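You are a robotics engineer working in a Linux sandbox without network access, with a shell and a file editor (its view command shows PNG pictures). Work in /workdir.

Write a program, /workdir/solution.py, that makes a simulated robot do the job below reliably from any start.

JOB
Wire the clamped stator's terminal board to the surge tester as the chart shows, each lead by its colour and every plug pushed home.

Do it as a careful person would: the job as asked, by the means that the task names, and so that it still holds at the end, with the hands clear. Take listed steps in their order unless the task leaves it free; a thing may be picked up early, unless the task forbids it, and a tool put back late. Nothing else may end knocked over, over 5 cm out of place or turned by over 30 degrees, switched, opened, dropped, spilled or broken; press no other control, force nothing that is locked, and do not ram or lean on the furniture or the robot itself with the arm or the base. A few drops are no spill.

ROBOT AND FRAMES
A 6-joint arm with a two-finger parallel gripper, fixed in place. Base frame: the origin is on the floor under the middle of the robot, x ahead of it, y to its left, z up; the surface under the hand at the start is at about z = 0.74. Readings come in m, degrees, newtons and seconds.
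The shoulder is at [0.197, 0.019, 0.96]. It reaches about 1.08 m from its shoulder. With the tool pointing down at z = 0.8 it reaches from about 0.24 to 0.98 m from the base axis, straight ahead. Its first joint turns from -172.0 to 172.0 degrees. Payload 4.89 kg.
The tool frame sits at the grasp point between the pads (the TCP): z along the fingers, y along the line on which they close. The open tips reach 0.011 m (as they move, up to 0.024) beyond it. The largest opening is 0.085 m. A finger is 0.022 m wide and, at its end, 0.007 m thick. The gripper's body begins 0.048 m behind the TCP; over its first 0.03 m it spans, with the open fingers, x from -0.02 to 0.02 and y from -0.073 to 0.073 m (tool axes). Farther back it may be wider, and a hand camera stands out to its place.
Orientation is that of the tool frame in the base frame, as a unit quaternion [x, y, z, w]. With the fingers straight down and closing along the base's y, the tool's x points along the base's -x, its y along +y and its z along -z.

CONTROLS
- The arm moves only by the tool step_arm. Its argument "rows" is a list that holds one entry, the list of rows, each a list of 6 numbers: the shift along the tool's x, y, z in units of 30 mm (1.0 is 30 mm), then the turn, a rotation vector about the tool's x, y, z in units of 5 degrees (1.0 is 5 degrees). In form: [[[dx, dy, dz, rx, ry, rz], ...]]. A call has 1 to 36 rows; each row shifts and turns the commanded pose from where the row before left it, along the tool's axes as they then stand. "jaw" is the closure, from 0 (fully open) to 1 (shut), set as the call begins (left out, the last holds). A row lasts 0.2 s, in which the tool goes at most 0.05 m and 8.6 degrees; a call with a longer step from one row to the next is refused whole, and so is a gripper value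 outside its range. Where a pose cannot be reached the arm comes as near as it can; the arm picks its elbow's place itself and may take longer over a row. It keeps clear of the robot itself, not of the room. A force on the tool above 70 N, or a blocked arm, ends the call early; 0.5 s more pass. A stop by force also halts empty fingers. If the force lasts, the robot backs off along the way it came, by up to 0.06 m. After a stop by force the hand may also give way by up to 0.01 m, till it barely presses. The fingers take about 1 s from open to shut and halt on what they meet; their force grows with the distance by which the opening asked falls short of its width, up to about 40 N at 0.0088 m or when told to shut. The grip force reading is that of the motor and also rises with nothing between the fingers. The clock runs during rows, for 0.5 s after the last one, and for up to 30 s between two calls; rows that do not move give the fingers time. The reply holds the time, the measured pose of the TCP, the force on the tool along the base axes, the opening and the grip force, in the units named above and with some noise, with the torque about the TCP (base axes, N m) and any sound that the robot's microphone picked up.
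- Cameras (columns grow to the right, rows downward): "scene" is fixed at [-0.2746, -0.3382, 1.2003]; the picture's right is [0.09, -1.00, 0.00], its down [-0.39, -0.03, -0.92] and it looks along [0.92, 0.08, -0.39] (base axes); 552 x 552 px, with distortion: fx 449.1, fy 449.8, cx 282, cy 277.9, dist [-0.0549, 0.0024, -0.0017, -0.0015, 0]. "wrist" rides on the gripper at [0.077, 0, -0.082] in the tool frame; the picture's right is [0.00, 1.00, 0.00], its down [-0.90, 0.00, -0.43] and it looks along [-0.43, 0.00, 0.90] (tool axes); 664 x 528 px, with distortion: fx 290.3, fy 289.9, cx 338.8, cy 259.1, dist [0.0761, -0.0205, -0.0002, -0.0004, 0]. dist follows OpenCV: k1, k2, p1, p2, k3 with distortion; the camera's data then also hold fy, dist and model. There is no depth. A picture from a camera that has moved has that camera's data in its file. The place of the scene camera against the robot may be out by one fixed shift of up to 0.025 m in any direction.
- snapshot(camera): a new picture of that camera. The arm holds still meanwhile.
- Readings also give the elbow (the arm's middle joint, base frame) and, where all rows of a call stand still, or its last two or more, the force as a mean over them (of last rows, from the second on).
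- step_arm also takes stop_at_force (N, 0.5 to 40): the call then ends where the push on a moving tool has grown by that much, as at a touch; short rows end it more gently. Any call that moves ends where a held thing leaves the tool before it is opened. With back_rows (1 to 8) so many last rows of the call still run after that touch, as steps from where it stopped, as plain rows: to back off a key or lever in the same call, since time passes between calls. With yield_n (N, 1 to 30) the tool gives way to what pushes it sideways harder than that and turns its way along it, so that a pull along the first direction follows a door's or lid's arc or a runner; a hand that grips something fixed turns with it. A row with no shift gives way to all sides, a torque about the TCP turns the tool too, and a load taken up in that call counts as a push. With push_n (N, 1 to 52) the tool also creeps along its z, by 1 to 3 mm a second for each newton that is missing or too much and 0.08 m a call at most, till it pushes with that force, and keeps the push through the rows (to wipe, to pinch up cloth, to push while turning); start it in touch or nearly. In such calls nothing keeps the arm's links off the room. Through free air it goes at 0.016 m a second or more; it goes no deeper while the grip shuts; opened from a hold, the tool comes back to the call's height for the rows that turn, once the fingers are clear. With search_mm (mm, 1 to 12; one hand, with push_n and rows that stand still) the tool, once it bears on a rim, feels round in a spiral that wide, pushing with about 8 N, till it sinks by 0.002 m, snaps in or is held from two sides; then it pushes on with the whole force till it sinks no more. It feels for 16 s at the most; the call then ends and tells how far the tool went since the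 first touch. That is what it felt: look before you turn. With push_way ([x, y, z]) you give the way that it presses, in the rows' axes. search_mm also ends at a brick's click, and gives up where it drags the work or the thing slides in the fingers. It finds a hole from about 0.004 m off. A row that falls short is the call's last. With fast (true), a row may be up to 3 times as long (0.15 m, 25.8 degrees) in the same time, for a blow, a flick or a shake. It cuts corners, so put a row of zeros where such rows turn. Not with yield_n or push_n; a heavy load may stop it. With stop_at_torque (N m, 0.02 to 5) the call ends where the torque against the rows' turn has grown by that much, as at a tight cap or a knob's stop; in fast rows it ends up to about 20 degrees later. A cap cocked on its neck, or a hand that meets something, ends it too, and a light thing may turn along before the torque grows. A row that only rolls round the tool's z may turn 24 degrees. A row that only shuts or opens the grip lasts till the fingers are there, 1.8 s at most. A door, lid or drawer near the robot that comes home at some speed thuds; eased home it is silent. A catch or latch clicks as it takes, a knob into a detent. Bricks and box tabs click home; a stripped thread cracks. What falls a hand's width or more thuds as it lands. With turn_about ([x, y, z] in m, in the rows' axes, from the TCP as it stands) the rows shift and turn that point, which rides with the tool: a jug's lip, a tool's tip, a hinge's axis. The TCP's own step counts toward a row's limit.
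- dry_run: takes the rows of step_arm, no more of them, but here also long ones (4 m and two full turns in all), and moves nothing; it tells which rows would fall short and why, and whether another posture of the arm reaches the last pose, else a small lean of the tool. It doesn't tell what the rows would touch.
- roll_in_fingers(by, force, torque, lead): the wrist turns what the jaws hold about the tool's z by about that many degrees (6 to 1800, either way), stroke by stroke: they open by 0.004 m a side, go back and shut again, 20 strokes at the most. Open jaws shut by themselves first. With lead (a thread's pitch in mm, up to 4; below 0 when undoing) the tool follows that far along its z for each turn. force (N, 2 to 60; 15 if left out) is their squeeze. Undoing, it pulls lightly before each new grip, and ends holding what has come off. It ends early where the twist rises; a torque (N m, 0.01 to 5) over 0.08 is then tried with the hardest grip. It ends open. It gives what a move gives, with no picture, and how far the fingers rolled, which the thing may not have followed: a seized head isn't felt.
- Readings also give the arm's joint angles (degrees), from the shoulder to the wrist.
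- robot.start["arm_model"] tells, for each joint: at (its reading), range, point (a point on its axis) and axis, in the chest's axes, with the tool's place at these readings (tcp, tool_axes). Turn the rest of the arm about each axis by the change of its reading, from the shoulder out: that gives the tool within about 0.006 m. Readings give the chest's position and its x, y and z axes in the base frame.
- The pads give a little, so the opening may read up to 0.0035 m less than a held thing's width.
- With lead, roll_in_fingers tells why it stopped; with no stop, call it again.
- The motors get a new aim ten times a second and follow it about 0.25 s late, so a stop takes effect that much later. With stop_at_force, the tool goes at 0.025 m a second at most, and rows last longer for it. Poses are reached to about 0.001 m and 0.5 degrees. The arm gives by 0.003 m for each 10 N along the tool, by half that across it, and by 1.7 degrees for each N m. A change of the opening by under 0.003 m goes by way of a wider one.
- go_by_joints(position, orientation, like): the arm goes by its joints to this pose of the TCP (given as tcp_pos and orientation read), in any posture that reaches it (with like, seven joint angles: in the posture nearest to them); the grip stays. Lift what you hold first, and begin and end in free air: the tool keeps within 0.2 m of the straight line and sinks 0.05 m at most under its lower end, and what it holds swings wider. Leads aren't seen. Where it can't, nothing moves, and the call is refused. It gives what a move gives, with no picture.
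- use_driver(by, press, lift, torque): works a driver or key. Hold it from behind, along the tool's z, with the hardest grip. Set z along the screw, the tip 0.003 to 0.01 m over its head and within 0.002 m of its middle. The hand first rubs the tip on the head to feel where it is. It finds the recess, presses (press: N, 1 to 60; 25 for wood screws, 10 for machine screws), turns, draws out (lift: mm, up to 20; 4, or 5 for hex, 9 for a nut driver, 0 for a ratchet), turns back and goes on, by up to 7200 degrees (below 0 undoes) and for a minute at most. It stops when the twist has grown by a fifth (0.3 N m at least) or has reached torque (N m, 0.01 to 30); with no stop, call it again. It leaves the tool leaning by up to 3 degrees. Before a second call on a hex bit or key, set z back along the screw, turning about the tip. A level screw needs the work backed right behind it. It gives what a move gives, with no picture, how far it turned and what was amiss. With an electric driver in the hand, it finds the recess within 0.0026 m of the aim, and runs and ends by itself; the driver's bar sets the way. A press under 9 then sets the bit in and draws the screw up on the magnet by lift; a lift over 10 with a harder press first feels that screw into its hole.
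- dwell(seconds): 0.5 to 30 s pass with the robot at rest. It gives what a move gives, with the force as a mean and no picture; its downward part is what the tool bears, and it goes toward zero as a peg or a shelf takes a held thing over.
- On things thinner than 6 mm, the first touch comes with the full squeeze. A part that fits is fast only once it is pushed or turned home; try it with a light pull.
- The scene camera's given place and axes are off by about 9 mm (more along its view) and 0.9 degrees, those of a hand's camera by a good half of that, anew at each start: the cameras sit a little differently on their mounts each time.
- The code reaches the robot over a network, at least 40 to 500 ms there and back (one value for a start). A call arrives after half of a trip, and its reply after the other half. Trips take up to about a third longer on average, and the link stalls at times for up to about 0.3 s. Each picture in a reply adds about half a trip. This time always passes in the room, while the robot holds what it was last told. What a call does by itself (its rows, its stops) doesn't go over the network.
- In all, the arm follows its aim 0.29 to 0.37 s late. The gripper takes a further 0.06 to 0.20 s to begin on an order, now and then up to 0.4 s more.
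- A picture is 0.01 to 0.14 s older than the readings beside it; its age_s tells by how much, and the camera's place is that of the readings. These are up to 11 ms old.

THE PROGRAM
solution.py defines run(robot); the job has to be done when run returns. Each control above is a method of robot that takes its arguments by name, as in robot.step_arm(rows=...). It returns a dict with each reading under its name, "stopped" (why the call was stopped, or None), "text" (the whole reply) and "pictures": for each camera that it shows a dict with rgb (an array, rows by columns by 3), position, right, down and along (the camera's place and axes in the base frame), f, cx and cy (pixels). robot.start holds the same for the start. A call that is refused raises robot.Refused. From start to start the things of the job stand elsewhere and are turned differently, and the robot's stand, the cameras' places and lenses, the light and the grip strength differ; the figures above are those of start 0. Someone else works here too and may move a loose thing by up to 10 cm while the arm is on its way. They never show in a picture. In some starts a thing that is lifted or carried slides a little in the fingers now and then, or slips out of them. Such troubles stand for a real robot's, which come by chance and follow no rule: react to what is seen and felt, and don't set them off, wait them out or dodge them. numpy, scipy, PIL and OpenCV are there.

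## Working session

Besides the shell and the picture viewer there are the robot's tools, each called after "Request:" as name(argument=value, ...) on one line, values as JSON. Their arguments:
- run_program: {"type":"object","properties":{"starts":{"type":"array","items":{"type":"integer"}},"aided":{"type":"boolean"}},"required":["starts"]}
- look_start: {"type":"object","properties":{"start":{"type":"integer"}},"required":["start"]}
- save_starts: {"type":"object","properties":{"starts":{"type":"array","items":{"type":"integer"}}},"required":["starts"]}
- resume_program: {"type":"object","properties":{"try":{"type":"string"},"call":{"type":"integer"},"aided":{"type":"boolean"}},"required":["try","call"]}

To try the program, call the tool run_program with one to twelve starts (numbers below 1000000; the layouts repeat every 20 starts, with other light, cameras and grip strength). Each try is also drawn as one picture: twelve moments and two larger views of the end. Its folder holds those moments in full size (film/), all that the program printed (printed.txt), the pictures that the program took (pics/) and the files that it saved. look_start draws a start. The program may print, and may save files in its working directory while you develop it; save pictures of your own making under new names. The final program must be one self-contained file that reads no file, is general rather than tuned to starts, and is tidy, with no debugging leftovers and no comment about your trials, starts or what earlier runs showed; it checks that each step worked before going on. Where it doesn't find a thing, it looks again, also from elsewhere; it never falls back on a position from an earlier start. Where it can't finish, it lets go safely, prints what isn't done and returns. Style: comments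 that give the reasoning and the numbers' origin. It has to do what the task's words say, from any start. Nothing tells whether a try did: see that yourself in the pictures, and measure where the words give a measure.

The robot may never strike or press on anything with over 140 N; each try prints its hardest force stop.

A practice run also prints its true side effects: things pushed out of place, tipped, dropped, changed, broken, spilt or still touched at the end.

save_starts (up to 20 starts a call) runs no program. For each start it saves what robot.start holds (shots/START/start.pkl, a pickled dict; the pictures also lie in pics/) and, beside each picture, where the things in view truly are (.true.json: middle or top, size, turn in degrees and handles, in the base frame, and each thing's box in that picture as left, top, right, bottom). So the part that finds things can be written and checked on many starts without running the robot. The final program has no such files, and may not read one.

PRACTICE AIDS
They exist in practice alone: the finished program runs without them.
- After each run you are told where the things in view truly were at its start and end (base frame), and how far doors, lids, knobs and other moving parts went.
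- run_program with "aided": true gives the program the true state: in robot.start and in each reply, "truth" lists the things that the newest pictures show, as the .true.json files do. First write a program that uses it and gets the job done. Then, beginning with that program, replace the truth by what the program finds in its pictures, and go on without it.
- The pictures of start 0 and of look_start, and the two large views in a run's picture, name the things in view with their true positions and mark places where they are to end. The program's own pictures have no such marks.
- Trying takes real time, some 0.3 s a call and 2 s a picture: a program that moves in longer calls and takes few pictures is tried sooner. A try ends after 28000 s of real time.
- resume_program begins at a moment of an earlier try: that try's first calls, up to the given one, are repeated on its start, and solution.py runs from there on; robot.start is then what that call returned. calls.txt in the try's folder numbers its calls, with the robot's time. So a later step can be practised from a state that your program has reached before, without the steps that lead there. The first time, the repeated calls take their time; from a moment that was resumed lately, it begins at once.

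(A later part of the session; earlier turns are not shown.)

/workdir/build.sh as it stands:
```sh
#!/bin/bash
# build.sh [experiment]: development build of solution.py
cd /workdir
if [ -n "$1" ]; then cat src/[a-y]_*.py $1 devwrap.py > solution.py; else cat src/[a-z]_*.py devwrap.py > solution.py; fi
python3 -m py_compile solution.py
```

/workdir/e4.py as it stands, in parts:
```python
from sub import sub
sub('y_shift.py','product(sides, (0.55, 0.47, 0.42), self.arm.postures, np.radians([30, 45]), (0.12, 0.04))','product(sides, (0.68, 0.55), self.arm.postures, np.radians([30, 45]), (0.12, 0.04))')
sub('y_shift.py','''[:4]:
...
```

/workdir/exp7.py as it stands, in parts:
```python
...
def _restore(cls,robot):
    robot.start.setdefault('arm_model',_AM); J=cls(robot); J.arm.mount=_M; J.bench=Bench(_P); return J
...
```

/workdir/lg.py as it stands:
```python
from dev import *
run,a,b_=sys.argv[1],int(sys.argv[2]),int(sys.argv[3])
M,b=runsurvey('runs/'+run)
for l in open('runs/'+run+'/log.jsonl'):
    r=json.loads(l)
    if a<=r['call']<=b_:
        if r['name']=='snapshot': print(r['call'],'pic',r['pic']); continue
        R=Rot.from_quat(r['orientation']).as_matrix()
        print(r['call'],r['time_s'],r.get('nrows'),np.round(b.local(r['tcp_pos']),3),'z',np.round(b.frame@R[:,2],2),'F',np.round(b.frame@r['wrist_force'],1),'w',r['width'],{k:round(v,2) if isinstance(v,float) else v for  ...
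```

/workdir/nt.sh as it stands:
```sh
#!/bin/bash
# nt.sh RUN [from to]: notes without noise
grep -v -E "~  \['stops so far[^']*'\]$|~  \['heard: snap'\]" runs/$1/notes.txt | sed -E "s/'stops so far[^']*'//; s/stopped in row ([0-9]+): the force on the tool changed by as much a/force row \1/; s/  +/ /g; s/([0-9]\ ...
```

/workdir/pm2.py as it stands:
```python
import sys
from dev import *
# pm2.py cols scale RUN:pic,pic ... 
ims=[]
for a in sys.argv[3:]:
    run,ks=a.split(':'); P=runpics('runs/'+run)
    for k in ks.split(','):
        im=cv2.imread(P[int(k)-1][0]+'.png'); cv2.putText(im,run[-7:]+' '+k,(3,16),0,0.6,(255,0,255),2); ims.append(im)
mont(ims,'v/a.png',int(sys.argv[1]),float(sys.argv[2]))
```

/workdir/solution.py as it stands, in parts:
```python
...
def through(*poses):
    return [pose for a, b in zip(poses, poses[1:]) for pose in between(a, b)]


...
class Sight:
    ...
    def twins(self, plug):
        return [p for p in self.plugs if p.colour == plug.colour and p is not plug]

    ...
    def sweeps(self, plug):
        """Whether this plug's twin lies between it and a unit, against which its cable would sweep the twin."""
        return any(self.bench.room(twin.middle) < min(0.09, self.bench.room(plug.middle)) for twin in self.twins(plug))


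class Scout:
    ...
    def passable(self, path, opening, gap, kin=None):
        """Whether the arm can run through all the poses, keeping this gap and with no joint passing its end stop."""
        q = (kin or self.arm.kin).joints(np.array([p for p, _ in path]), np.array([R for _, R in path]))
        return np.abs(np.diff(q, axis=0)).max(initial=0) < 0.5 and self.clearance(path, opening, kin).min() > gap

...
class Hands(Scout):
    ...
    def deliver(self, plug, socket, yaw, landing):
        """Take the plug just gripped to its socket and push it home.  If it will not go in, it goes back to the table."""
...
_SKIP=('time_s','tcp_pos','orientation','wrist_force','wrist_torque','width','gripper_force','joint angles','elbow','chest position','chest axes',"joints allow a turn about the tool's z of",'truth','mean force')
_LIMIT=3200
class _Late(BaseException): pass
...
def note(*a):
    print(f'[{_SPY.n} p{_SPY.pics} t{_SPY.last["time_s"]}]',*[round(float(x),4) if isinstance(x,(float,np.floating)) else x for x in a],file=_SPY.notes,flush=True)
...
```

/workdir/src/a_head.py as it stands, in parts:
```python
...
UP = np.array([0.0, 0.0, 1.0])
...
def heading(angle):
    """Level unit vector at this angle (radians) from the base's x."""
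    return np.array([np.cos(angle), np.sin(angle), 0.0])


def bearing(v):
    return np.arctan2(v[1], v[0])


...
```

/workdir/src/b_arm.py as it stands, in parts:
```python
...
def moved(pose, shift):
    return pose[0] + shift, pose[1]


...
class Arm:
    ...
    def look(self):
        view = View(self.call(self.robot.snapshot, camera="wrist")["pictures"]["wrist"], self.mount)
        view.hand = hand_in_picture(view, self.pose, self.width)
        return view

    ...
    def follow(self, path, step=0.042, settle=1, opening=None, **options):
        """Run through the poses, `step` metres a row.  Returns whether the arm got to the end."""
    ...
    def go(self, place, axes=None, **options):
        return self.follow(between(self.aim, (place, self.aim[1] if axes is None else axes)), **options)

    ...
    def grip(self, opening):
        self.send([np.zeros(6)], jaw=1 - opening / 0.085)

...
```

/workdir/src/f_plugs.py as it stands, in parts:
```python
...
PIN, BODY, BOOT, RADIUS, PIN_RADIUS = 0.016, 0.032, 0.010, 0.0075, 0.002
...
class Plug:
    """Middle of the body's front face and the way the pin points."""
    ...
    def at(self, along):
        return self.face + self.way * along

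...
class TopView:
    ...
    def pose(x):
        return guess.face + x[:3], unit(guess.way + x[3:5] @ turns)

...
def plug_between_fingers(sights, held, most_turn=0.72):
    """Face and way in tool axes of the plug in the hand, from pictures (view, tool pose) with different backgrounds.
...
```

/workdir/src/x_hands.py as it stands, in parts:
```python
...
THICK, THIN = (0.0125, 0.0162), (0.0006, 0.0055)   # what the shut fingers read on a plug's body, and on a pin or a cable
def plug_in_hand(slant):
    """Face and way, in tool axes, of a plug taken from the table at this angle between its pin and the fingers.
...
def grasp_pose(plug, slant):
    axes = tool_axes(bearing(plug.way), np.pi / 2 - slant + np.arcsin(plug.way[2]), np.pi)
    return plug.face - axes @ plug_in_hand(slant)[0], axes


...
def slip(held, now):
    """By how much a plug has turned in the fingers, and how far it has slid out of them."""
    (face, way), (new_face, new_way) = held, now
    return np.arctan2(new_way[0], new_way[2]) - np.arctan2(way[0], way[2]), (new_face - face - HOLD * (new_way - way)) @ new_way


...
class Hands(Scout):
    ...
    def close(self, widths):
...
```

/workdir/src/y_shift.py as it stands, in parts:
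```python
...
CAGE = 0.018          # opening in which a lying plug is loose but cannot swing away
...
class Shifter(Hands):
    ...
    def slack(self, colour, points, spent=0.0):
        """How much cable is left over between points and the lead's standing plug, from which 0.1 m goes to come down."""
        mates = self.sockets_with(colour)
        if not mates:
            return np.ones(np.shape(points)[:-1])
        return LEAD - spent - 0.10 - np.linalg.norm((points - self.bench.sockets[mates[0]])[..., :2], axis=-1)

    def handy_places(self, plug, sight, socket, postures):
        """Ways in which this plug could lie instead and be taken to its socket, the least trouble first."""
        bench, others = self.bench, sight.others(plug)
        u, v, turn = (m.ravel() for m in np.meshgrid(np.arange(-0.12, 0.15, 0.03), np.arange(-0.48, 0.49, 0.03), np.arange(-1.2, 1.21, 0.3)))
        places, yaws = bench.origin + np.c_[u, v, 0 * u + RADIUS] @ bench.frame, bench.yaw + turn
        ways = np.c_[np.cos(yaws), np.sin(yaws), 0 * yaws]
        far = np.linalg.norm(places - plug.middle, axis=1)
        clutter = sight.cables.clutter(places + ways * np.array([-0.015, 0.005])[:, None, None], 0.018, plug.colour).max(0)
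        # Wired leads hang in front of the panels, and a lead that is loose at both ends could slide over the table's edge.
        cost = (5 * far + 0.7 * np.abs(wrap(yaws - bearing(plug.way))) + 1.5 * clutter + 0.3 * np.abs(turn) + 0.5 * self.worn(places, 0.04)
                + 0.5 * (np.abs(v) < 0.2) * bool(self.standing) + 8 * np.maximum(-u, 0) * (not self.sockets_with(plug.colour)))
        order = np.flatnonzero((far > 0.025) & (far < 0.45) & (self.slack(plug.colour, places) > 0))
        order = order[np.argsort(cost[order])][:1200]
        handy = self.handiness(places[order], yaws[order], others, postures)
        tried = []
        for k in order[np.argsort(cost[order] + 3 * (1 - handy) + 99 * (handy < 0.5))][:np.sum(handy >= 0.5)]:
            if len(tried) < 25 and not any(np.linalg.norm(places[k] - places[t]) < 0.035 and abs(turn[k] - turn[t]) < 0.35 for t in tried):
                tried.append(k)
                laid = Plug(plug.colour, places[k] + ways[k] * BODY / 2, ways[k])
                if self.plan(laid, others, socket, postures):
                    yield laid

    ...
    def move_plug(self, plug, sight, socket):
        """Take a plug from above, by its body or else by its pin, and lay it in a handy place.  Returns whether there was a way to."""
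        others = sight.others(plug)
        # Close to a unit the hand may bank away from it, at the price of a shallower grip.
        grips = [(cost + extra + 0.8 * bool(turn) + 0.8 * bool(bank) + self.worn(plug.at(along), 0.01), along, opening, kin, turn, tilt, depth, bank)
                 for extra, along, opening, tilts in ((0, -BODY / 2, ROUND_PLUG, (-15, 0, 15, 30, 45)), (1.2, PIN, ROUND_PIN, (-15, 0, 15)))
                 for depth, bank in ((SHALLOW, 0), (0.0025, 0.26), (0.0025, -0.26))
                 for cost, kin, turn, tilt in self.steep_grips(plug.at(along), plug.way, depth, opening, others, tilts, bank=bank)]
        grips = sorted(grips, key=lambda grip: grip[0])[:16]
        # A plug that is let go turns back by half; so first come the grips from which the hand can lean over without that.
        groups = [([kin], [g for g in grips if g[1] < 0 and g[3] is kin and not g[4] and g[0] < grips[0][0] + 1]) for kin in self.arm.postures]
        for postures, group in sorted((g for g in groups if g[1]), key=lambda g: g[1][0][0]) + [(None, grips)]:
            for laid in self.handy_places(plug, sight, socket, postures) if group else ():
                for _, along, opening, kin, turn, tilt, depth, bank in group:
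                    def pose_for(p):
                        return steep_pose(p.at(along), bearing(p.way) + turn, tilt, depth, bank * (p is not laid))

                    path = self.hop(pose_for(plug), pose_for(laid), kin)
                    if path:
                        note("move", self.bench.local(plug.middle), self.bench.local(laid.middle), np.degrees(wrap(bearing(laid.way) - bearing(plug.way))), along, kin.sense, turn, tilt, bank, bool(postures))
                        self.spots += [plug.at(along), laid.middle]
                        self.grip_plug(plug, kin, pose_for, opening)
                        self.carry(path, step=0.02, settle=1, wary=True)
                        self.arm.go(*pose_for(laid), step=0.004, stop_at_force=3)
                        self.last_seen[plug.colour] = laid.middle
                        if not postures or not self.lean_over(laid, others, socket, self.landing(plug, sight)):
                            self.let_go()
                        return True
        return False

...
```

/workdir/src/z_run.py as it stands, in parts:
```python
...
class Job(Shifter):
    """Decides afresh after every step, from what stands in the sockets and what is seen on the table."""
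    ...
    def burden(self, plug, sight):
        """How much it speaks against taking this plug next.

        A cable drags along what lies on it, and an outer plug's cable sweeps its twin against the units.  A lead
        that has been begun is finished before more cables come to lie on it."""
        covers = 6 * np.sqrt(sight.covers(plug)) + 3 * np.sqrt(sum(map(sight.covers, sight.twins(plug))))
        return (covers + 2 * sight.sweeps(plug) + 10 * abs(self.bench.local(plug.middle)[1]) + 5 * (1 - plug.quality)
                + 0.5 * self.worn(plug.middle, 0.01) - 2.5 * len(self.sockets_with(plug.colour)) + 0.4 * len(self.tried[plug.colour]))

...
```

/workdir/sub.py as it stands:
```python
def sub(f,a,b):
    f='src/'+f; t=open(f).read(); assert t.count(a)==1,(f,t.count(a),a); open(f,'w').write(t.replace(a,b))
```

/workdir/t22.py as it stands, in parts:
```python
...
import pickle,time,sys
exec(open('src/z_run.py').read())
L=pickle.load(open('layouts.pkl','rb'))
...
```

View /workdir/v/a.png

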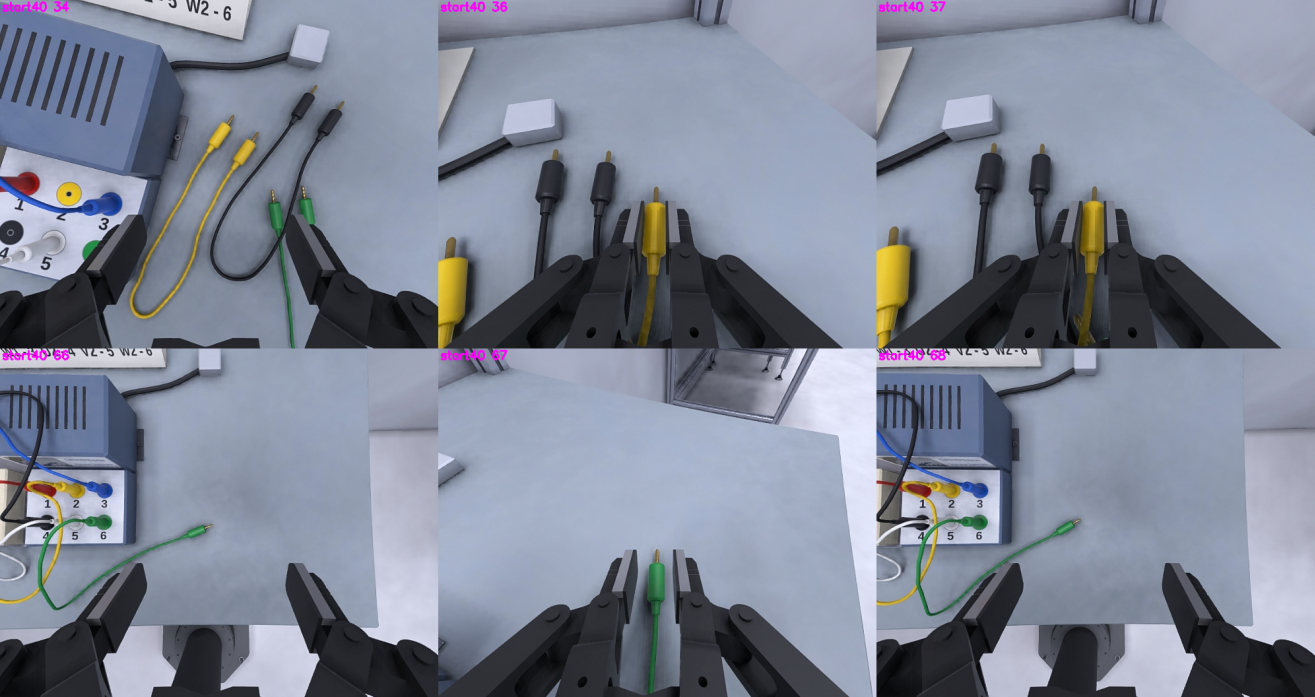

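```bash
cd /workdir && for r in runs/017_*; do grep -E " (move|lean|caged|held|trouble|flat|draw|haul|lift|rake|grip) " $r/notes.txt | sed -E 's/^\[[0-9]+ p([0-9]+) t[0-9.]+\] //' | awk -v r=${r##*start} 'BEGIN{printf "%s: ",r} $1=="move"{printf "\n   M(%s,%s) ",$(NF-4)==""?"":$(NF-5),$NF} $1=="caged"{printf "c%.1f ",$2} $1=="grip"{printf "g%.1f ",$2*1000} $1=="held"{printf "h(%.0f,%.1f) ",$(NF-2),$(NF-1)} $1=="trouble"{printf "T "} $1=="flat"{printf "F "} $1=="draw"{printf "\n   D "} $1=="haul"{printf "\n   H "} $1=="lift"{printf "L "} $1=="rake"{printf "r"} END{print ""}'; done | cut -c1-150
```

```text
24: g14.7 h(-1,-0.0) F g15.0 h(1,-0.4) F g14.9 h(-2,-0.7) F g14.8 h(-1,-1.0) F g14.9 h(0,-0.7) F g14.7 h(2,-1.1) F 
   M(-0.016,True) g14.8 g15.7 c-1.1 h(8,-6.0) T g15.1 h(-2,-0.0) F 
   M(-0.016,True) g14.7 g14.9 c-2.1 h(0,-2.4) F 
   M(0.016,False) g4.0 T g14.3 h(-2,0.0) F g15.0 h(-1,0.0) F 
   D g3.1 
   M(0.016,False) g3.9 g14.9 h(-1,1.1) F g14.8 h(-1,0.0) F 
30: 
   M(-0.016,True) g15.0 g15.3 c-1.7 h(-4,-0.1) F g15.1 h(-2,0.3) F g14.6 h(-3,0.0) F g14.9 h(-2,-0.7) F g14.6 h(-1,-0.7) F g14.8 h(5,-1.1) F g14.8 h(0
   M(-0.016,True) g14.8 g15.7 c-7.3 g6.7 T g14.6 h(0,-0.7) F g14.8 h(-2,-1.1) F 
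   M(-0.016,True) g14.8 g14.8 c-4.2 g14.8 c-3.1 h(1,-1.4) F g14.7 h(-1,-1.0) F g14.9 h(25,-0.7) T g14.8 h(0,-0.6) F 
32: g14.8 h(0,-0.7) F g15.1 h(-1,2.1) F g14.6 h(-1,-0.7) F g14.9 h(-2,-0.7) F g14.5 h(0,-1.0) F g14.7 h(-1,-1.4) F g14.9 h(-1,-0.1) F g14.7 h(-2,0.0) 
   M(-0.016,True) g14.8 g15.0 c0.3 h(-1,-1.0) F g14.9 h(2,-0.7) F g14.8 h(-1,-0.3) F 
39: g14.9 h(-2,-0.7) F g14.7 h(-1,-0.3) F 
   M(-0.016,True) g15.1 g15.1 c10.3 g15.3 c12.7 h(3,-3.4) h(11,-0.4) F g14.9 h(-1,-0.3) F 
   D g2.7 
   M(-0.016,True) g14.8 g14.8 c4.2 g14.8 c-0.0 h(0,-0.4) F g14.8 h(1,-0.4) F 
   M(-0.016,True) g14.7 g15.1 c6.4 g15.0 c4.5 h(-1,-1.4) F 
   M(-0.016,True) g14.9 g14.5 c-1.1 h(0,-2.4) F g14.6 h(0,-1.1) F g15.3 h(0,-1.7) F g14.7 h(1,-1.0) F g14.6 h(-3,-0.7) F 
40: g14.8 h(1,-1.0) F g14.7 h(0,-1.7) F g14.9 h(2,-1.0) F g14.9 h(-1,-2.0) F g14.8 h(-1,-1.4) F g14.8 h(-5,-0.4) F 
   M(-0.016,True) g14.7 g15.1 c-8.1 g15.0 c-7.6 h(-4,-0.4) T g14.9 h(-2,-1.1) F 
   M(-0.016,True) g14.8 g14.9 c3.9 g15.2 c1.0 h(0,0.7) F g14.8 h(-2,-0.4) F 
   M(-0.016,True) g14.6 g14.6 c0.0 h(2,-1.4) F g14.9 h(1,-1.4) F g15.0 T g14.9 h(-3,0.4) F 
41: g14.7 h(-1,-1.4) F g14.8 h(-2,-1.1) F g14.9 h(-1,-0.7) F g14.8 h(-2,-2.1) F 
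   D g2.6 g14.9 h(1,-1.8) F g14.9 h(-5,-0.3) F g14.9 h(-2,-0.7) F g14.7 h(-1,-0.7) F g15.0 L h(0,-0.7) F g14.5 h(-1,-0.3) F g14.7 h(-2,-1.0) F g14.8 h
49: 
   M(-0.016,True) T g15.1 h(0,-0.7) F g14.6 h(-2,-0.3) F g14.8 L T 
   M(-0.016,True) g14.0 g15.0 c4.8 g14.9 c-2.4 h(3,-1.7) F g14.5 h(23,-1.8) T g15.1 h(-1,-0.7) F g14.9 h(1,-1.1) F g14.7 h(0,-0.4) F 
   M(-0.016,True) g14.9 g14.8 c0.4 L T 
   M(-0.016,True) g15.0 g14.6 c0.3 h(-5,0.0) F 
   M(0.016,False) g0.2 T 
   M(0.016,False) g0.3 T 
   D g1.9 g14.7 h(-2,1.1) rrh(2,0.7) rrh(-1,1.0) rrh(-4,1.1) rrT g14.8 h(3,-1.4) F 
   M(-0.016,True) g14.7 g15.0 c-0.0 h(0,0.0) F g14.7 h(-1,-0.7) F 
   M(-0.016,True) g15.1 g14.7 c0.0 h(-2,-1.4) F g14.9 h(-1,-0.3) F 
53: 
   M(-0.016,True) g14.9 T g14.8 h(-3,-1.7) F g15.3 h(0,-2.1) F 
   M(-0.016,True) g14.9 g14.8 h(0,-1.7) F g14.7 h(-2,-1.4) F 
   D g3.2 
   M(0.016,False) g3.9 
   D g4.5 
   M(0.016,False) g3.8 
   D g3.1 
   M(0.016,False) g3.9 
   D g3.4 
   M(0.016,False) g4.1 g14.7 h(-2,-1.1) F 
   H T 
   H g15.0 
   M(-0.016,True) g14.7 g14.6 c1.0 h(-7,-0.3) rrh(-4,-0.4) rrF g14.8 h(10,-2.1) F 
   M(-0.016,True) g14.7 g14.8 c0.4 h(-1,-0.7) F 
   M(-0.016,True) g14.8 g0.1 T g14.5 h(0,-1.0) F g15.0 h(-2,-1.4) F 
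   M(-0.016,True) g14.9 g14.8 c-0.0 h(-1,-1.4) F g14.6 h(-2,-1.0) F 
   M(-0.016,True) g14.6 g14.5 c-1.4 h(-1,-3.1) F 
54: g14.9 L h(-1,-0.4) F g14.7 h(-3,-0.7) F g14.9 L h(-1,-0.7) F g14.9 h(-4,-0.3) F 
   M(0.016,False) g3.9 g14.9 h(0,-1.4) F g14.6 h(-2,0.4) F 
   M(-0.016,True) g14.7 T 
   M(0.016,False) g4.1 g15.1 h(0,-0.0) F g14.7 h(-1,0.3) F g14.9 L h(-1,0.4) F g15.2 h(1,2.4) F g14.8 h(-1,-1.0) F g14.8 h(1,-0.3) F 
56: g14.7 L T 
   M(-0.016,True) g14.9 g15.0 c4.4 g14.6 c-1.1 h(-12,-1.0) F g14.9 h(2,-0.4) F g14.8 h(-2,-0.7) F g14.8 h(0,-1.0) F g14.8 h(-2,-1.1) F g14.8 h(-4,-0.7
   M(-0.016,False) g14.8 T g14.8 L h(-1,-1.4) F g15.0 h(0,-0.3) rrh(0,-1.0) F rrF h(1,0.0) rrF h(0,-0.7) F rF rT g14.9 h(-2,-1.0) rrF g15.0 h(1,-1.4) 
57: g14.7 h(-1,-1.1) F g15.0 h(-2,-1.1) F g14.8 h(-2,-1.4) F g14.7 h(-1,-1.1) F g14.9 h(1,-1.8) F g14.7 h(-1,-1.4) F 
   M(-0.016,True) g14.8 g15.0 c-14.6 g14.7 c-0.4 h(-2,-1.1) F g14.8 h(-1,0.4) F 
   M(-0.016,True) g14.8 g15.3 c4.9 g14.6 c0.4 h(-1,0.0) F 
   M(-0.016,True) g14.9 g15.0 c0.0 h(-1,-0.3) F 
   M(-0.016,True) g15.1 g15.4 c-5.2 g12.1 T 
   M(-0.016,True) g14.8 g15.7 c-5.2 g13.2 c0.8 h(-2,0.9) h(-2,0.6) T 
   D g1.2 g14.7 h(-1,0.0) F 
   M(-0.016,True) g15.6 g14.7 c0.0 h(-2,-1.0) F 
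58: g14.9 h(0,-0.3) h(9,-0.4) F g14.7 h(1,1.0) F g14.7 h(2,1.1) F g14.9 h(4,-0.4) T g15.2 h(0,2.4) F g14.8 h(0,1.1) F g14.8 h(0,0.7) F 
   M(-0.016,True) g14.7 g14.6 c-1.1 L T g14.7 L T 
   M(0.016,False) g3.9 g15.0 h(1,-1.1) F g14.6 h(0,-0.3) F g14.8 L h(1,0.4) F 
   M(-0.016,True) g14.8 g4.1 T 
   M(-0.016,True) g14.7 g0.0 T 
   D g3.0 
   M(-0.016,True) g14.9 g3.7 T 
   D g3.0 g14.9 h(8,-1.0) T g14.8 h(2,-1.0) F g14.6 h(-1,-0.0) F g14.8 h(0,-0.7) F 
```

```bash
cd /workdir && ./nt.sh 017_start53 100 345 | grep -v -E "near|  ~| in | home | flat |grip|cable [0-9]" | cut -c1-150; python3 pm2.py 4 0.5 017_start53:28,32,36,40,44,48,52,54,61,62,63,65
```

```text
[100 p22 t351.5] seen blu 1.00 4.3, blu 0.94 3.9, whi 0.97 3.9, whi 0.97 4.3, []
[100 p22 t351.5] == white 2 connect 2 0
[100 p22 t351.5] plan -1 30.0 50.0 [0.157 0.376 0.007]
[111 p25 t395.7] held [ 0.003 -0. 0.038] [ 0.497 -0. 0.867] 0.0 -1.7 -0.8
[123 p26 t428.6] seen blu 0.94 9.9, blu 0.82 7.7, whi 0.97 1.2, []
[123 p26 t428.6] == white 10 connect 1 0
[123 p26 t428.6] plan -1 30.0 50.0 [0.026 0.372 0.007 ]
[133 p29 t480.8] held [0.003 0. 0.037] [ 0.502 -0. 0.864] -1.718 -1.4 -0.5
[136 p29 t490.2] ~ force row 6 []
[146 p30 t516.6] seen blu 1.00 3.8, blu 0.97 3.8, []
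[148 p31 t525.3] == blue 5 connect 2 2
[148 p31 t525.3] == blue 5 connect 2 2
[148 p31 t525.3] draw 35 [-0.052 0.290 0.002 ] [-0.079 0.011 0. ] [-0.070 0.292 0.007] -1 0 0.261 0.0
[152 p32 t538.9] ~ force row 8 []
[160 p33 t553.4] seen blu 0.97 7.3, blu 0.91 10.4, []
[162 p34 t561.2] == blue 5 connect 2 3
[162 p34 t561.2] == blue 5 connect 2 3
[162 p34 t561.2] == blue 5 move_plug 2 3
[162 p34 t561.2] move [-0.078 0.296 0.007] [0. 0.3 0.007] -0.920 0.016 -1 0 0.261 0 False
[170 p35 t586.3] ~ force row 4 []
[174 p36 t592.2] seen blu 0.94 4.7, blu 0.94 5.4, []
[176 p37 t601.8] == blue 5 connect 2 4
[176 p37 t601.8] == blue 5 connect 2 4
[176 p37 t601.8] draw 34 [-0.072 0.302 0.002 ] [-0.077 0.018 0. ] [-0.073 0.299 0.007] -1 0 0.261 0.0
[180 p38 t615.0] ~ force row 8 []
[188 p39 t629.5] seen blu 0.94 5.4, blu 0.91 5.4, []
[190 p40 t639.1] == blue 5 connect 2 5
[190 p40 t639.1] == blue 5 connect 2 5
[190 p40 t639.1] == blue blue haul 2 5
[190 p40 t639.1] == blue 5 move_plug 2 5
[190 p40 t639.1] move [-0.075 0.292 0.007] [0. 0.24 0.007] -1.084 0.016 -1 0 0.261 0 False
[198 p41 t667.4] ~ force row 5 []
[203 p42 t682.3] seen blu 1.00 5.3, blu 1.00 7.1, []
[205 p43 t689.7] == blue 5 connect 2 6
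[205 p43 t689.7] == blue 5 connect 2 6
[205 p43 t689.7] == blue blue haul 2 6
[205 p43 t689.7] draw 34 [-0.068 0.263 0.002 ] [-0.075 0.027 0. ] [-0.073 0.266 0.007] -1 0 0.261 0.0
[211 p44 t707.7] ~ force row 7 []
[219 p45 t722.4] seen blu 0.94 7.9, blu 0.94 5.7, []
[221 p46 t731.9] == blue 5 connect 2 7
[221 p46 t731.9] == blue 5 connect 2 7
[221 p46 t731.9] == blue blue haul 2 7
[221 p46 t731.9] == blue 5 move_plug 2 7
[221 p46 t731.9] move [-0.077 0.256 0.007] [0.03 0.27 0.007] 8.220 0.016 -1 0 0.261 0 False
[237 p48 t780.0] seen blu 1.00 6.4, blu 1.00 8.1, []
[239 p49 t789.0] == blue 5 connect 2 8
[239 p49 t789.0] == blue 5 connect 2 8
[239 p49 t789.0] == blue blue haul 2 8
[239 p49 t789.0] draw 35 [-0.032 0.291 0.002 ] [-0.076 0.023 0. ] [-0.044 0.292 0.007] -1 0 0.261 0.0
[243 p50 t803.7] ~ force row 8 []
[251 p51 t818.3] seen blu 0.94 7.5, blu 0.94 7.8, []
[253 p52 t825.3] == blue 5 connect 2 9
[253 p52 t825.3] == blue 5 connect 2 9
[253 p52 t825.3] == blue blue haul 2 9
[253 p52 t825.3] == blue 5 move_plug 2 9
[253 p52 t825.3] move [-0.046 0.305 0.007] [0. 0.36 0.007] 6.582 0.016 -1 0 0.261 0 False
[265 p54 t858.5] seen blu 1.00 7.0, blu 1.00 8.1, []
[267 p55 t868.3] == blue 5 connect 2 10
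[267 p55 t868.3] plan 1 30.0 -50.0 [-0.014 0.285 0.007]
[278 p58 t920.2] held [ 0.003 -0. 0.038] [0.498 0. 0.866] -1.718 -1.1 0.0
[294 p61 t971.1] seen blu 0.85 -1.3, ['bla', 'bla', 'bla']
[296 p62 t982.1] == blue 8 move_plug 1 0
[296 p62 t982.1] == blue 8 connect 1 0
[296 p62 t982.1] == blue blue haul 1 0
[296 p62 t982.1] haul blue -1 [0.005 0.27 0.022] 0.0
[301 p62 t1014.8] ~ force row 7 []
[301 p62 t1014.8] trouble the fingers did not get down beside the plug
[305 p63 t1029.2] seen yel 1.00 2.1, yel 0.97 4.6, blu 1.00 -1.7, ['bla']
[307 p64 t1037.7] == blue 8 connect 1 1
[307 p64 t1037.7] == blue 8 move_plug 1 1
[307 p64 t1037.7] == blue blue haul 1 1
[307 p64 t1037.7] haul blue -1 [0.005 0.27 0.022] 0.0
[313 p64 t1064.3] ~ ['heard: pop']
[314 p64 t1069.0] ~ force row 3 []
[316 p64 t1092.3] ~ force row 8 []
[322 p65 t1106.0] seen yel 1.00 4.5, yel 1.00 2.1, blu 0.94 1.2, gre 1.00 5.0, gre 1.00 2.7, bla 1.00 4.6, bla 1.00 4.2, []
[324 p66 t1115.4] == blue 5 connect 2 2
[324 p66 t1115.4] == blue 5 move_plug 2 2
[324 p66 t1115.4] move [-0.088 -0.008 0.007] [0.06 0.24 0.007] 68.898 -0.016 -1 0 0.523 0.26 True
[332 p67 t1164.8] ~ force row 4 []
[334 p67 t1169.4] lean 30.0 50.0 [ 0.570 0.119 -0.451]
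[336 p68 t1170.9] caged 1.0
[340 p70 t1196.3] held [0.004 0. 0.036] [0.495 0. 0.868] -6.875 -0.3 -0.7
[343 p70 t1206.1] ~ force row 7 []
[344 p70 t1208.3] ~ force row 7 []
[345 p70 t1210.6] ~ force row 7 []
```

View /workdir/v/a.png

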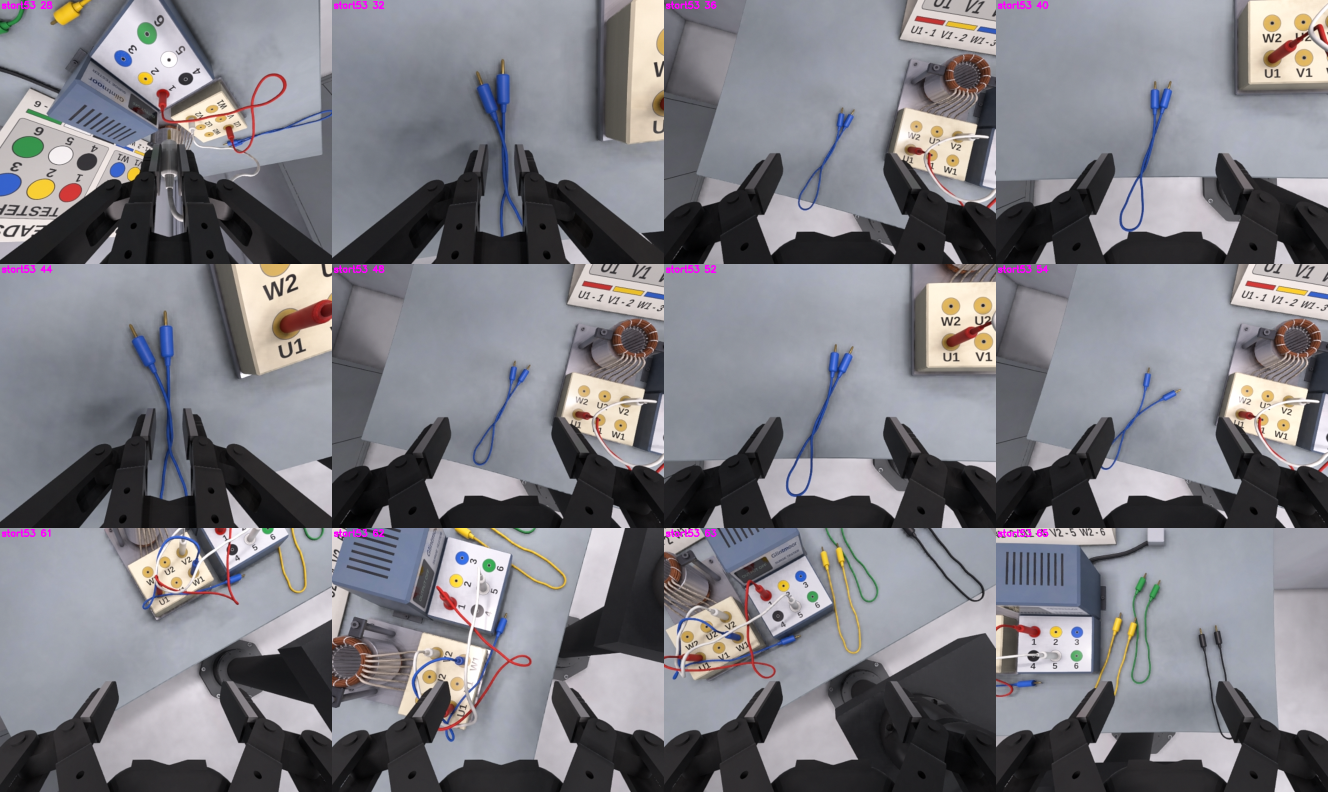

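```bash
cd /workdir && for s in 41 54 56 58; do ./nt.sh 017_start$s | grep -v -E "near|  ~| in | home | flat |grip|cable [0-9]|held|rake|==" | grep -A2 "lift" | cut -c1-150; done; python3 pm2.py 4 0.5 017_start58:58,60,62,63,65,66,68,69,72,75,78,82
```

```text
[227 p46 t762.9] lift [ 0.09 -0.36 0.007] True
[244 p49 t854.8] seen gre 1.00 0.4, bla 1.00 4.9, bla 1.00 4.5, []
[244 p49 t854.8] plan -1 40.0 -10.0 [ 0.030 -0.307 0.007]
[24 p10 t78.6] lift [0.18 0.27 0.007] True
[32 p12 t155.5] ~ force row 9 []
[40 p13 t176.5] seen red 1.00 6.6, red 1.00 9.2, blu 0.94 0.7, whi 1.00 14.9, whi 0.97 16.0, []
--
[67 p18 t277.5] lift [0.06 0.27 0.007] True
[84 p21 t369.4] seen red 0.94 1.6, whi 0.94 4.6, whi 0.88 5.1, []
[84 p21 t369.4] plan -1 30.0 50.0 [0.026 0.389 0.007]
--
[248 p53 t952.2] lift [ 0.18 -0.42 0.007] True
[265 p56 t1058.8] seen gre 1.00 12.7, gre 1.00 12.3, bla 1.00 1.7, []
[265 p56 t1058.8] plan -1 35.0 -10.0 [-0.069 -0.432 0.007 ]
[28 p12 t87.4] lift [ 0.06 -0.36 0.007] True
[29 p12 t109.6] ~ ['out of reach, approached as far as the arm can: row 18 (row 18: the ar']
[30 p12 t130.2] trouble the hand was stopped on its way: out of reach
--
[215 p47 t740.3] lift [0.06 0.36 0.007] True
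[232 p50 t835.7] seen red 1.00 5.3, red 1.00 3.0, blu 1.00 1.0, whi 1.00 4.6, whi 1.00 4.2, []
[232 p50 t835.7] plan 1 35.0 -10.0 [-0.104 0.365 0.007]
[229 p42 t738.2] lift [ 0.15 -0.3 0.007] True
[230 p42 t760.9] ~ ['out of reach, approached as far as the arm can: row 18 (row 18: the ar']
[231 p42 t782.9] trouble the hand was stopped on its way: out of reach
--
[245 p45 t826.1] lift [ 0.15 -0.3 0.007] True
[246 p45 t852.0] ~ ['out of reach, approached as far as the arm can: row 21 (row 21: the ar']
[247 p45 t876.0] trouble the hand was stopped on its way: out of reach
--
[327 p59 t1144.0] lift [ 0.15 -0.33 0.007] True
[344 p62 t1247.2] seen yel 1.00 -0.3, bla 1.00 4.6, bla 1.00 4.2, []
[346 p63 t1253.2] move [-0.069 -0.225 0.007] [-0.03 -0.33 0.007] 28.582 -0.016 -1 0 0.261 0 True
```

View /workdir/v/a.png

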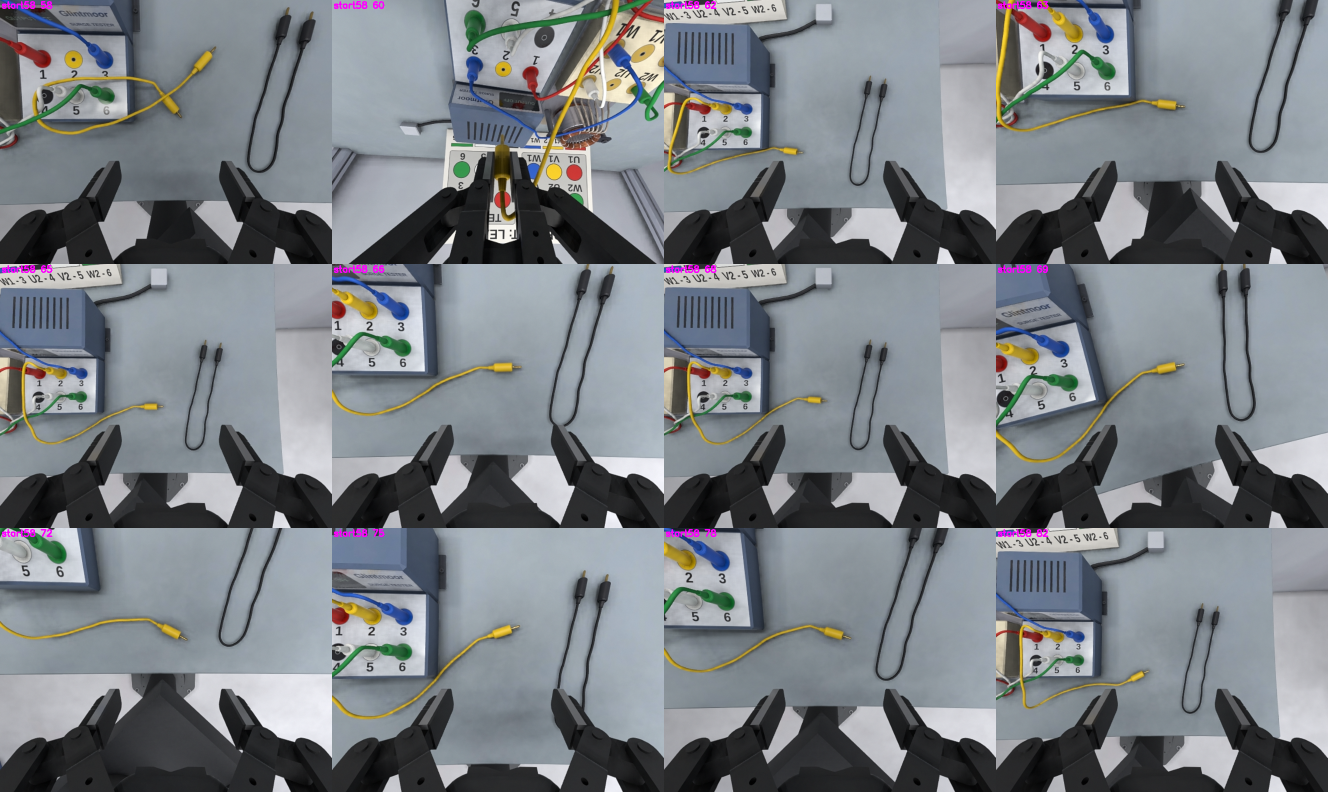

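```bash
cd /workdir && cat mkres.py; python3 lg.py 017_start58 351 358; python3 lg.py 017_start58 368 374;  python3 lg.py 017_start40 160 167; python3 lg.py 017_start30 203 210; ./nt.sh 017_start30 195 207 | grep move;  ./nt.sh 017_start40 150 165 | grep move; sed -n '350,357p' runs/017_start58/calls.txt | cut -c1-200
```

```text
import sys,re
from dev import *
# mkres.py RUN : header that restores the survey of a run
run='runs/'+sys.argv[1]; t=notes(run); l=[l for l in t.split('\n') if ' survey ' in l][0]
g=[np.array(x.replace(',',' ').split(),float).tolist() for x in re.findall(r'\[([^\[\]]*)\]',l)[1:4]]
import pickle; st=pickle.load(open('shots/%d/start.pkl'%(int(sys.argv[1].split('start')[1])%20),'rb'))
print('_M=np.array(%r); _P=[np.array(%r),np.array(%r)]'%tuple(g))
print('_AM=%r'%json.loads(json.dumps(st['arm_model'],default=lambda o:np.asarray(o).tolist())))
print('''def _restore(cls,robot):
    robot.start.setdefault('arm_model',_AM); J=cls(robot); J.arm.mount=_M; J.bench=Bench(_P); return J
_WANT=['green','black','white','red','yellow','blue','red','yellow','blue','black','white','green']''')
351 1270.8 6 [-0.069 -0.22   0.029] z [-0.04 -0.26 -0.97] F [-0.8 -0.1  0.6] w 0.0237 {'stop_at_force': 7}  
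352 1272.5 1 [-0.069 -0.22   0.029] z [-0.04 -0.26 -0.97] F [ 0.2 -0.5 -0.1] w 0.0148 {'jaw': 1.0}  
353 1279.8 11 [-0.032 -0.325  0.041] z [ 0.09 -0.24 -0.97] F [-0.7 -0.6 -0.7] w 0.0148 {'stop_at_force': 5}  
354 1281.7 5 [-0.033 -0.325  0.03 ] z [ 0.09 -0.24 -0.97] F [0.4 0.1 0.1] w 0.0148 {'stop_at_force': 3}  
355 1283.4 1 [-0.033 -0.325  0.03 ] z [ 0.09 -0.24 -0.97] F [-0.3  0.6  0.1] w 0.0176 {'jaw': 0.79}  
356 1286.1 9 [-0.038 -0.311  0.023] z [ 0.31 -0.81 -0.5 ] F [-0.4 -0.1  0.1] w 0.0176 {'stop_at_force': 7}  
357 1287.9 1 [-0.038 -0.311  0.024] z [ 0.31 -0.81 -0.51] F [ 0.4 -0.2  1.3] w 0.0041 {'jaw': 1.0}  
358 1289.4 1 [-0.038 -0.311  0.023] z [ 0.31 -0.81 -0.5 ] F [-1.  -0.1  0.1] w 0.0241 {'jaw': 0.72}  
368 1326.0 6 [-0.049 -0.281  0.03 ] z [ 0.01 -0.26 -0.97] F [-0.   0.1  0.4] w 0.0239 {'stop_at_force': 7}  
369 1327.5 1 [-0.049 -0.281  0.03 ] z [ 0.01 -0.26 -0.97] F [0.3 0.  0.2] w 0.0147 {'jaw': 1.0}  
370 1333.9 9 [-0.003 -0.354  0.039] z [ 0.09 -0.24 -0.97] F [-0.6  1.3 -0.4] w 0.0147 {'stop_at_force': 5}  
371 1335.8 5 [-0.003 -0.354  0.03 ] z [ 0.09 -0.24 -0.97] F [ 0.2 -0.2  1. ] w 0.0147 {'stop_at_force': 3}  
372 1337.2 1 [-0.003 -0.354  0.03 ] z [ 0.09 -0.24 -0.97] F [-1.3 -0.6 -0.5] w 0.0174 {'jaw': 0.79}  
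373 1340.0 9 [-0.007 -0.342  0.023] z [ 0.31 -0.81 -0.5 ] F [0.1 0.1 0.4] w 0.0174 {'stop_at_force': 7}  
374 1341.5 1 [-0.007 -0.343  0.023] z [ 0.31 -0.81 -0.5 ] F [-0.7  0.8 -1. ] w 0.0 {'jaw': 1.0}  
160 536.2 7 [ 0.128 -0.231  0.031] z [ 0.33  0.14 -0.93] F [-0.2 -0.4 -0.1] w 0.0246 {'stop_at_force': 7}  
161 537.8 1 [ 0.128 -0.231  0.031] z [ 0.33  0.15 -0.93] F [-0.5 -0.2  0.2] w 0.0147 {'jaw': 1.0}  
162 547.0 13 [ 0.145 -0.388  0.041] z [ 0.25 -0.08 -0.96] F [-0.3  0.3  0. ] w 0.0147 {'stop_at_force': 5}  
163 549.0 5 [ 0.146 -0.388  0.032] z [ 0.25 -0.08 -0.96] F [-0.1  0.4  1.3] w 0.0147 {'stop_at_force': 3}  
164 551.3 1 [ 0.146 -0.389  0.031] z [ 0.25 -0.08 -0.96] F [-0.4 -0.1 -0.7] w 0.0179 {'jaw': 0.79}  
165 554.2 9 [ 0.132 -0.384  0.023] z [ 0.83 -0.25 -0.5 ] F [-0.1  0.4  0.9] w 0.0179 {'stop_at_force': 7}  
166 555.7 1 [ 0.132 -0.384  0.023] z [ 0.83 -0.25 -0.5 ] F [-0.3 -0.6  0.2] w 0.0151 {'jaw': 1.0}  
167 pic 36
203 599.7 6 [ 0.098 -0.267  0.03 ] z [ 0.23 -0.12 -0.97] F [-0.6  0.4  0.4] w 0.0237 {'stop_at_force': 7}  
204 601.1 1 [ 0.098 -0.267  0.03 ] z [ 0.23 -0.12 -0.97] F [ 0.8 -0.4  0.4] w 0.0148 {'jaw': 1.0}  
205 605.1 11 [ 0.115 -0.242  0.039] z [ 0.25  0.07 -0.97] F [-0.4  0.1  0.6] w 0.0148 {'stop_at_force': 5}  
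206 607.0 5 [ 0.114 -0.241  0.03 ] z [ 0.25  0.07 -0.97] F [-0.8  0.4  0.5] w 0.0148 {'stop_at_force': 3}  
207 610.1 1 [ 0.114 -0.241  0.03 ] z [ 0.25  0.07 -0.96] F [-0.6 -1.4  1.8] w 0.0179 {'jaw': 0.79}  
208 612.5 8 [ 0.103 -0.245  0.024] z [ 0.73  0.22 -0.64] F [ 0.1 -0.1 -0.2] w 0.0177 {'stop_at_force': 7}  
209 613.9 1 [ 0.103 -0.245  0.024] z [ 0.73  0.22 -0.64] F [-0.2  0.1  0.6] w 0.0157 {'jaw': 1.0}  
210 pic 42
[199 p40 t585.2] == yellow 4 move_plug 1 0
[199 p40 t585.2] move [ 0.102 -0.270 0.007] [ 0.12 -0.24 0.007] 45.124 -0.016 -1 0 0.261 0 True
[156 p34 t522.7] == yellow 7 move_plug 2 0
[156 p34 t522.7] move [ 0.136 -0.228 0.007] [ 0.15 -0.39 0.007] 3.038 -0.016 -1 0 0.261 0.26 True
350 1268.7 s step_arm
351 1270.8 s step_arm
352 1272.5 s step_arm
353 1279.8 s step_arm
354 1281.7 s step_arm
355 1283.4 s step_arm
356 1286.1 s step_arm
357 1287.9 s step_arm
```

```bash
cd /workdir && python3 mkres.py 017_start58 > exp10.py && cat >> exp10.py <<'EOF'
def run(robot):
    J=_restore(Shifter,robot); A=J.arm; b=J.bench
    z=A.pose[1][:,2]; way=heading(bearing(z)); 
    mid=A.pose[0]+0.02*z; mid[2]=b.table+RADIUS
    plug=Plug('yellow',mid+way*BODY/2,way)
    def tr():
        A.look()
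        for T in robot.truth or []:
            if T['name']=='yellow plug' and T['centre'][2]<0.77: print('   truth',((np.array(T['centre'])-mid)@np.array([way,np.cross(UP,way),UP]).T*1000).round(1),T['yaw'])
    tr()
    slant=np.radians(30)
    grasp,held=moved(grasp_pose(plug,slant),way*0.005),plug_in_hand(slant)
    A.grip(0.014); print('light',A.width,A.reading['gripper_force'],A.reading['time_s'])
    tr()
    P=plug.at(-0.019); start=A.aim
    turn=Rot.from_matrix(grasp[1]@start[1].T).as_rotvec()
    def piv(f):
        T=Rot.from_rotvec(turn*f).as_matrix(); return P+T@(start[0]-P),T@start[1]
    miss=grasp[0]-piv(1)[0]; print('miss',miss@way,miss[2])
    for part in np.array_split(np.linspace(0,1,16)[1:],3):
        ok=A.follow([moved(piv(f),miss*f+UP*0.0015*np.sin(np.pi*f)) for f in part],settle=2,stop_at_force=7)
        print(ok,A.width,A.reading['gripper_force'],A.force,(A.pose[0]-A.aim[0])*1000); tr()
    J.close(THICK); tr()
    t,s=slip(held,plug_between_fingers([(A.look(),A.pose)],held)); print('one',np.degrees(t),s*1000)
    A.go(*moved(A.aim,UP*0.06))
    sights=[(A.look(),A.pose)]; A.go(*moved(A.aim,UP*0.02-0.02*way)); sights.append((A.look(),A.pose))
    t,s=slip(held,plug_between_fingers(sights,held)); print('two',np.degrees(t),s*1000)
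EOF
./build.sh exp10.py
```

```text
(no output)
```

Request:
resume_program(try="017_start58", call=371, aided=true)

```text
start 58: the program crashed; ended at 1325 s after 10 calls; force stops 0; side effects: surge lead yellow is still touched; surge lead black is still touched; picture: runs/019_start58/film.png
truly, at the start (base frame, m): red test lead middle [0.721, 0.154, 0.744]; red plug middle [0.768, 0.021, 0.747], turned -165.0 degrees; red plug middle [0.712, 0.013, 0.748], turned -178.0 degrees; yellow test lead middle [0.344, -0.256, 0.754]; blue test lead middle [0.697, 0.058, 0.743]; blue plug middle [0.772, -0.061, 0.747], turned -157.0 degrees; blue plug middle [0.737, -0.076, 0.747], turned -157.0 degrees; black test lead middle [0.184, -0.436, 0.743]; black plug middle [0.276, -0.542, 0.747], turned -147.0 degrees; black plug middle [0.244, -0.563, 0.747], turned -147.0 degrees; white test lead middle [0.777, 0.179, 0.744]; white plug middle [0.887, 0.097, 0.747], turned -136.0 degrees; white plug middle [0.866, 0.068, 0.747], turned -138.0 degrees; green test lead middle [0.235, -0.29, 0.743]; green plug middle [0.294, -0.418, 0.747], turned -162.0 degrees; green plug middle [0.258, -0.429, 0.747], turned -162.0 degrees
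truly, at the end (base frame, m): red test lead middle [0.531, -0.118, 0.793]; red plug middle [0.493, -0.237, 0.793], turned 109.0 degrees; red plug middle [0.668, -0.08, 0.754], turned -112.0 degrees; yellow test lead middle [0.235, -0.238, 0.745]; yellow plug middle [0.336, -0.246, 0.747], turned -161.0 degrees; yellow plug middle [0.31, -0.405, 0.748], turned -120.0 degrees; blue test lead middle [0.631, 0.001, 0.743]; blue plug middle [0.762, -0.049, 0.748], turned -116.0 degrees; blue plug middle [0.744, -0.079, 0.748], turned -126.0 degrees; black test lead middle [0.184, -0.438, 0.743]; black plug middle [0.274, -0.543, 0.747], turned -147.0 degrees; black plug middle [0.234, -0.571, 0.751], turned -142.0 degrees; white test lead middle [0.48, -0.099, 0.792]; white plug middle [0.625, 0.049, 0.748], turned -41.0 degrees; white plug middle [0.425, -0.231, 0.797], turned -120.0 degrees; green test lead middle [0.234, -0.292, 0.743]
   truth [-12.5 161.7   1. ] -120.0
light 0.0138 0.1 1309.4
   truth [-12.5 161.7   1. ] -120.0
miss 0.15763644959913914 -0.09826894115260565
True 0.0138 0.0 [-0.03 -0.01 -0.17] [ 0.9252 -0.2637 -0.4685]
   truth [-12.5 161.7   1. ] -120.0
True 0.0138 0.1 [ 0.11 -0.13  0.12] [-0.5747 -0.483   0.5125]
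False 0.0138 0.6 [1.19 1.55 5.34] [0. 0. 0.]
   truth [-12.5 161.7   1. ] -120.0
Traceback (most recent call last):
  File "solution.py", line 1827, in run
    try: _run(_SPY)
         ~~~~^^^^^^
  File "solution.py", line 1783, in run
    J.close(THICK); tr()
    ~~~~~~~^^^^^^^
  File "solution.py", line 1288, in close
    raise Trouble(f"the fingers closed to {self.arm.width * 1000:.1f} mm, not on what they were meant for alone")
<run_path>.Trouble: the fingers closed to 0.1 mm, not on what they were meant for alone
```

```bash
cd /workdir && cp -r src src_tmp && cat > e6.py <<'EOF'
from sub import sub
sub('y_shift.py','''        order = np.flatnonzero((far > 0.025) & (far < 0.45) & (self.slack(plug.colour, places) > 0))
''','''        for twin in sight.twins(plug):
            # The stiff cable takes a loose twin along, as far as the move runs the way that this points.
            taken = twin.middle + twin.way * ((places - plug.middle) @ twin.way)[:, None]
            cost += 2 * (np.linalg.norm(taken - places, axis=1) < 0.04)
        order = np.flatnonzero((far > 0.025) & (far < 0.45) & (self.slack(plug.colour, places) > 0))
''')
sub('z_run.py','covers + 2 * sight.sweeps(plug)','covers + 0.8 * sight.sweeps(plug)')
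EOF
python3 e6.py; cat src/z_run.py > exp11.py; cat >> exp11.py <<'EOF'

def _lean(self, plug, others, socket, landing):
    arm = self.arm
    plan = self.plan(plug, others, socket, [arm.kin])
    if not plan:
        return False
    _, slant, yaw = plan
    grasp, held = grasp_pose(plug, slant), plug_in_hand(slant)
    path = through(arm.aim, moved(arm.aim, UP * 0.003), moved(grasp, UP * 0.003), grasp)
    if not self.passable(path, CAGE, 0):
        return False
    self.gripped = None
    t0=np.degrees(np.arccos(-arm.aim[1][2,2])); w0=arm.width
    Job.k=getattr(Job,'k',0)+1
    ask=(0.0142,0.0136)[Job.k%2]
    arm.grip(ask); w1=arm.width; g=arm.reading['gripper_force']
    ok=arm.follow(path, settle=2, stop_at_force=7)
    note("lean", ask,w0,w1,g,arm.width,ok,t0,np.degrees(slant), (arm.pose[0] - grasp[0]) * 1000, arm.force)
    self.close(THICK)
    t,s = slip(held, plug_between_fingers([(arm.look(), arm.pose)], held))
    note("caged", np.degrees(t), s * 1000)
    self.deliver(Plug(plug.colour, plug.face, heading(bearing(arm.pose[1][:, 2]))), socket, yaw, landing)
    return True
Job.lean_over=_lean
import inspect
_c=Job.connect
def connect(self,plug,sight,socket):
    return _c(self,plug,sight,socket) if len(self.tried[plug.colour])>1 else False
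Job.connect=connect
EOF
sed -i 's/((0, -BODY \/ 2, ROUND_PLUG/((0, -0.021, ROUND_PLUG/' src/y_shift.py; ./build.sh exp11.py; sed -i 's/^_LIMIT=3200/_LIMIT=1000/' solution.py
```

```text
(no output)
```

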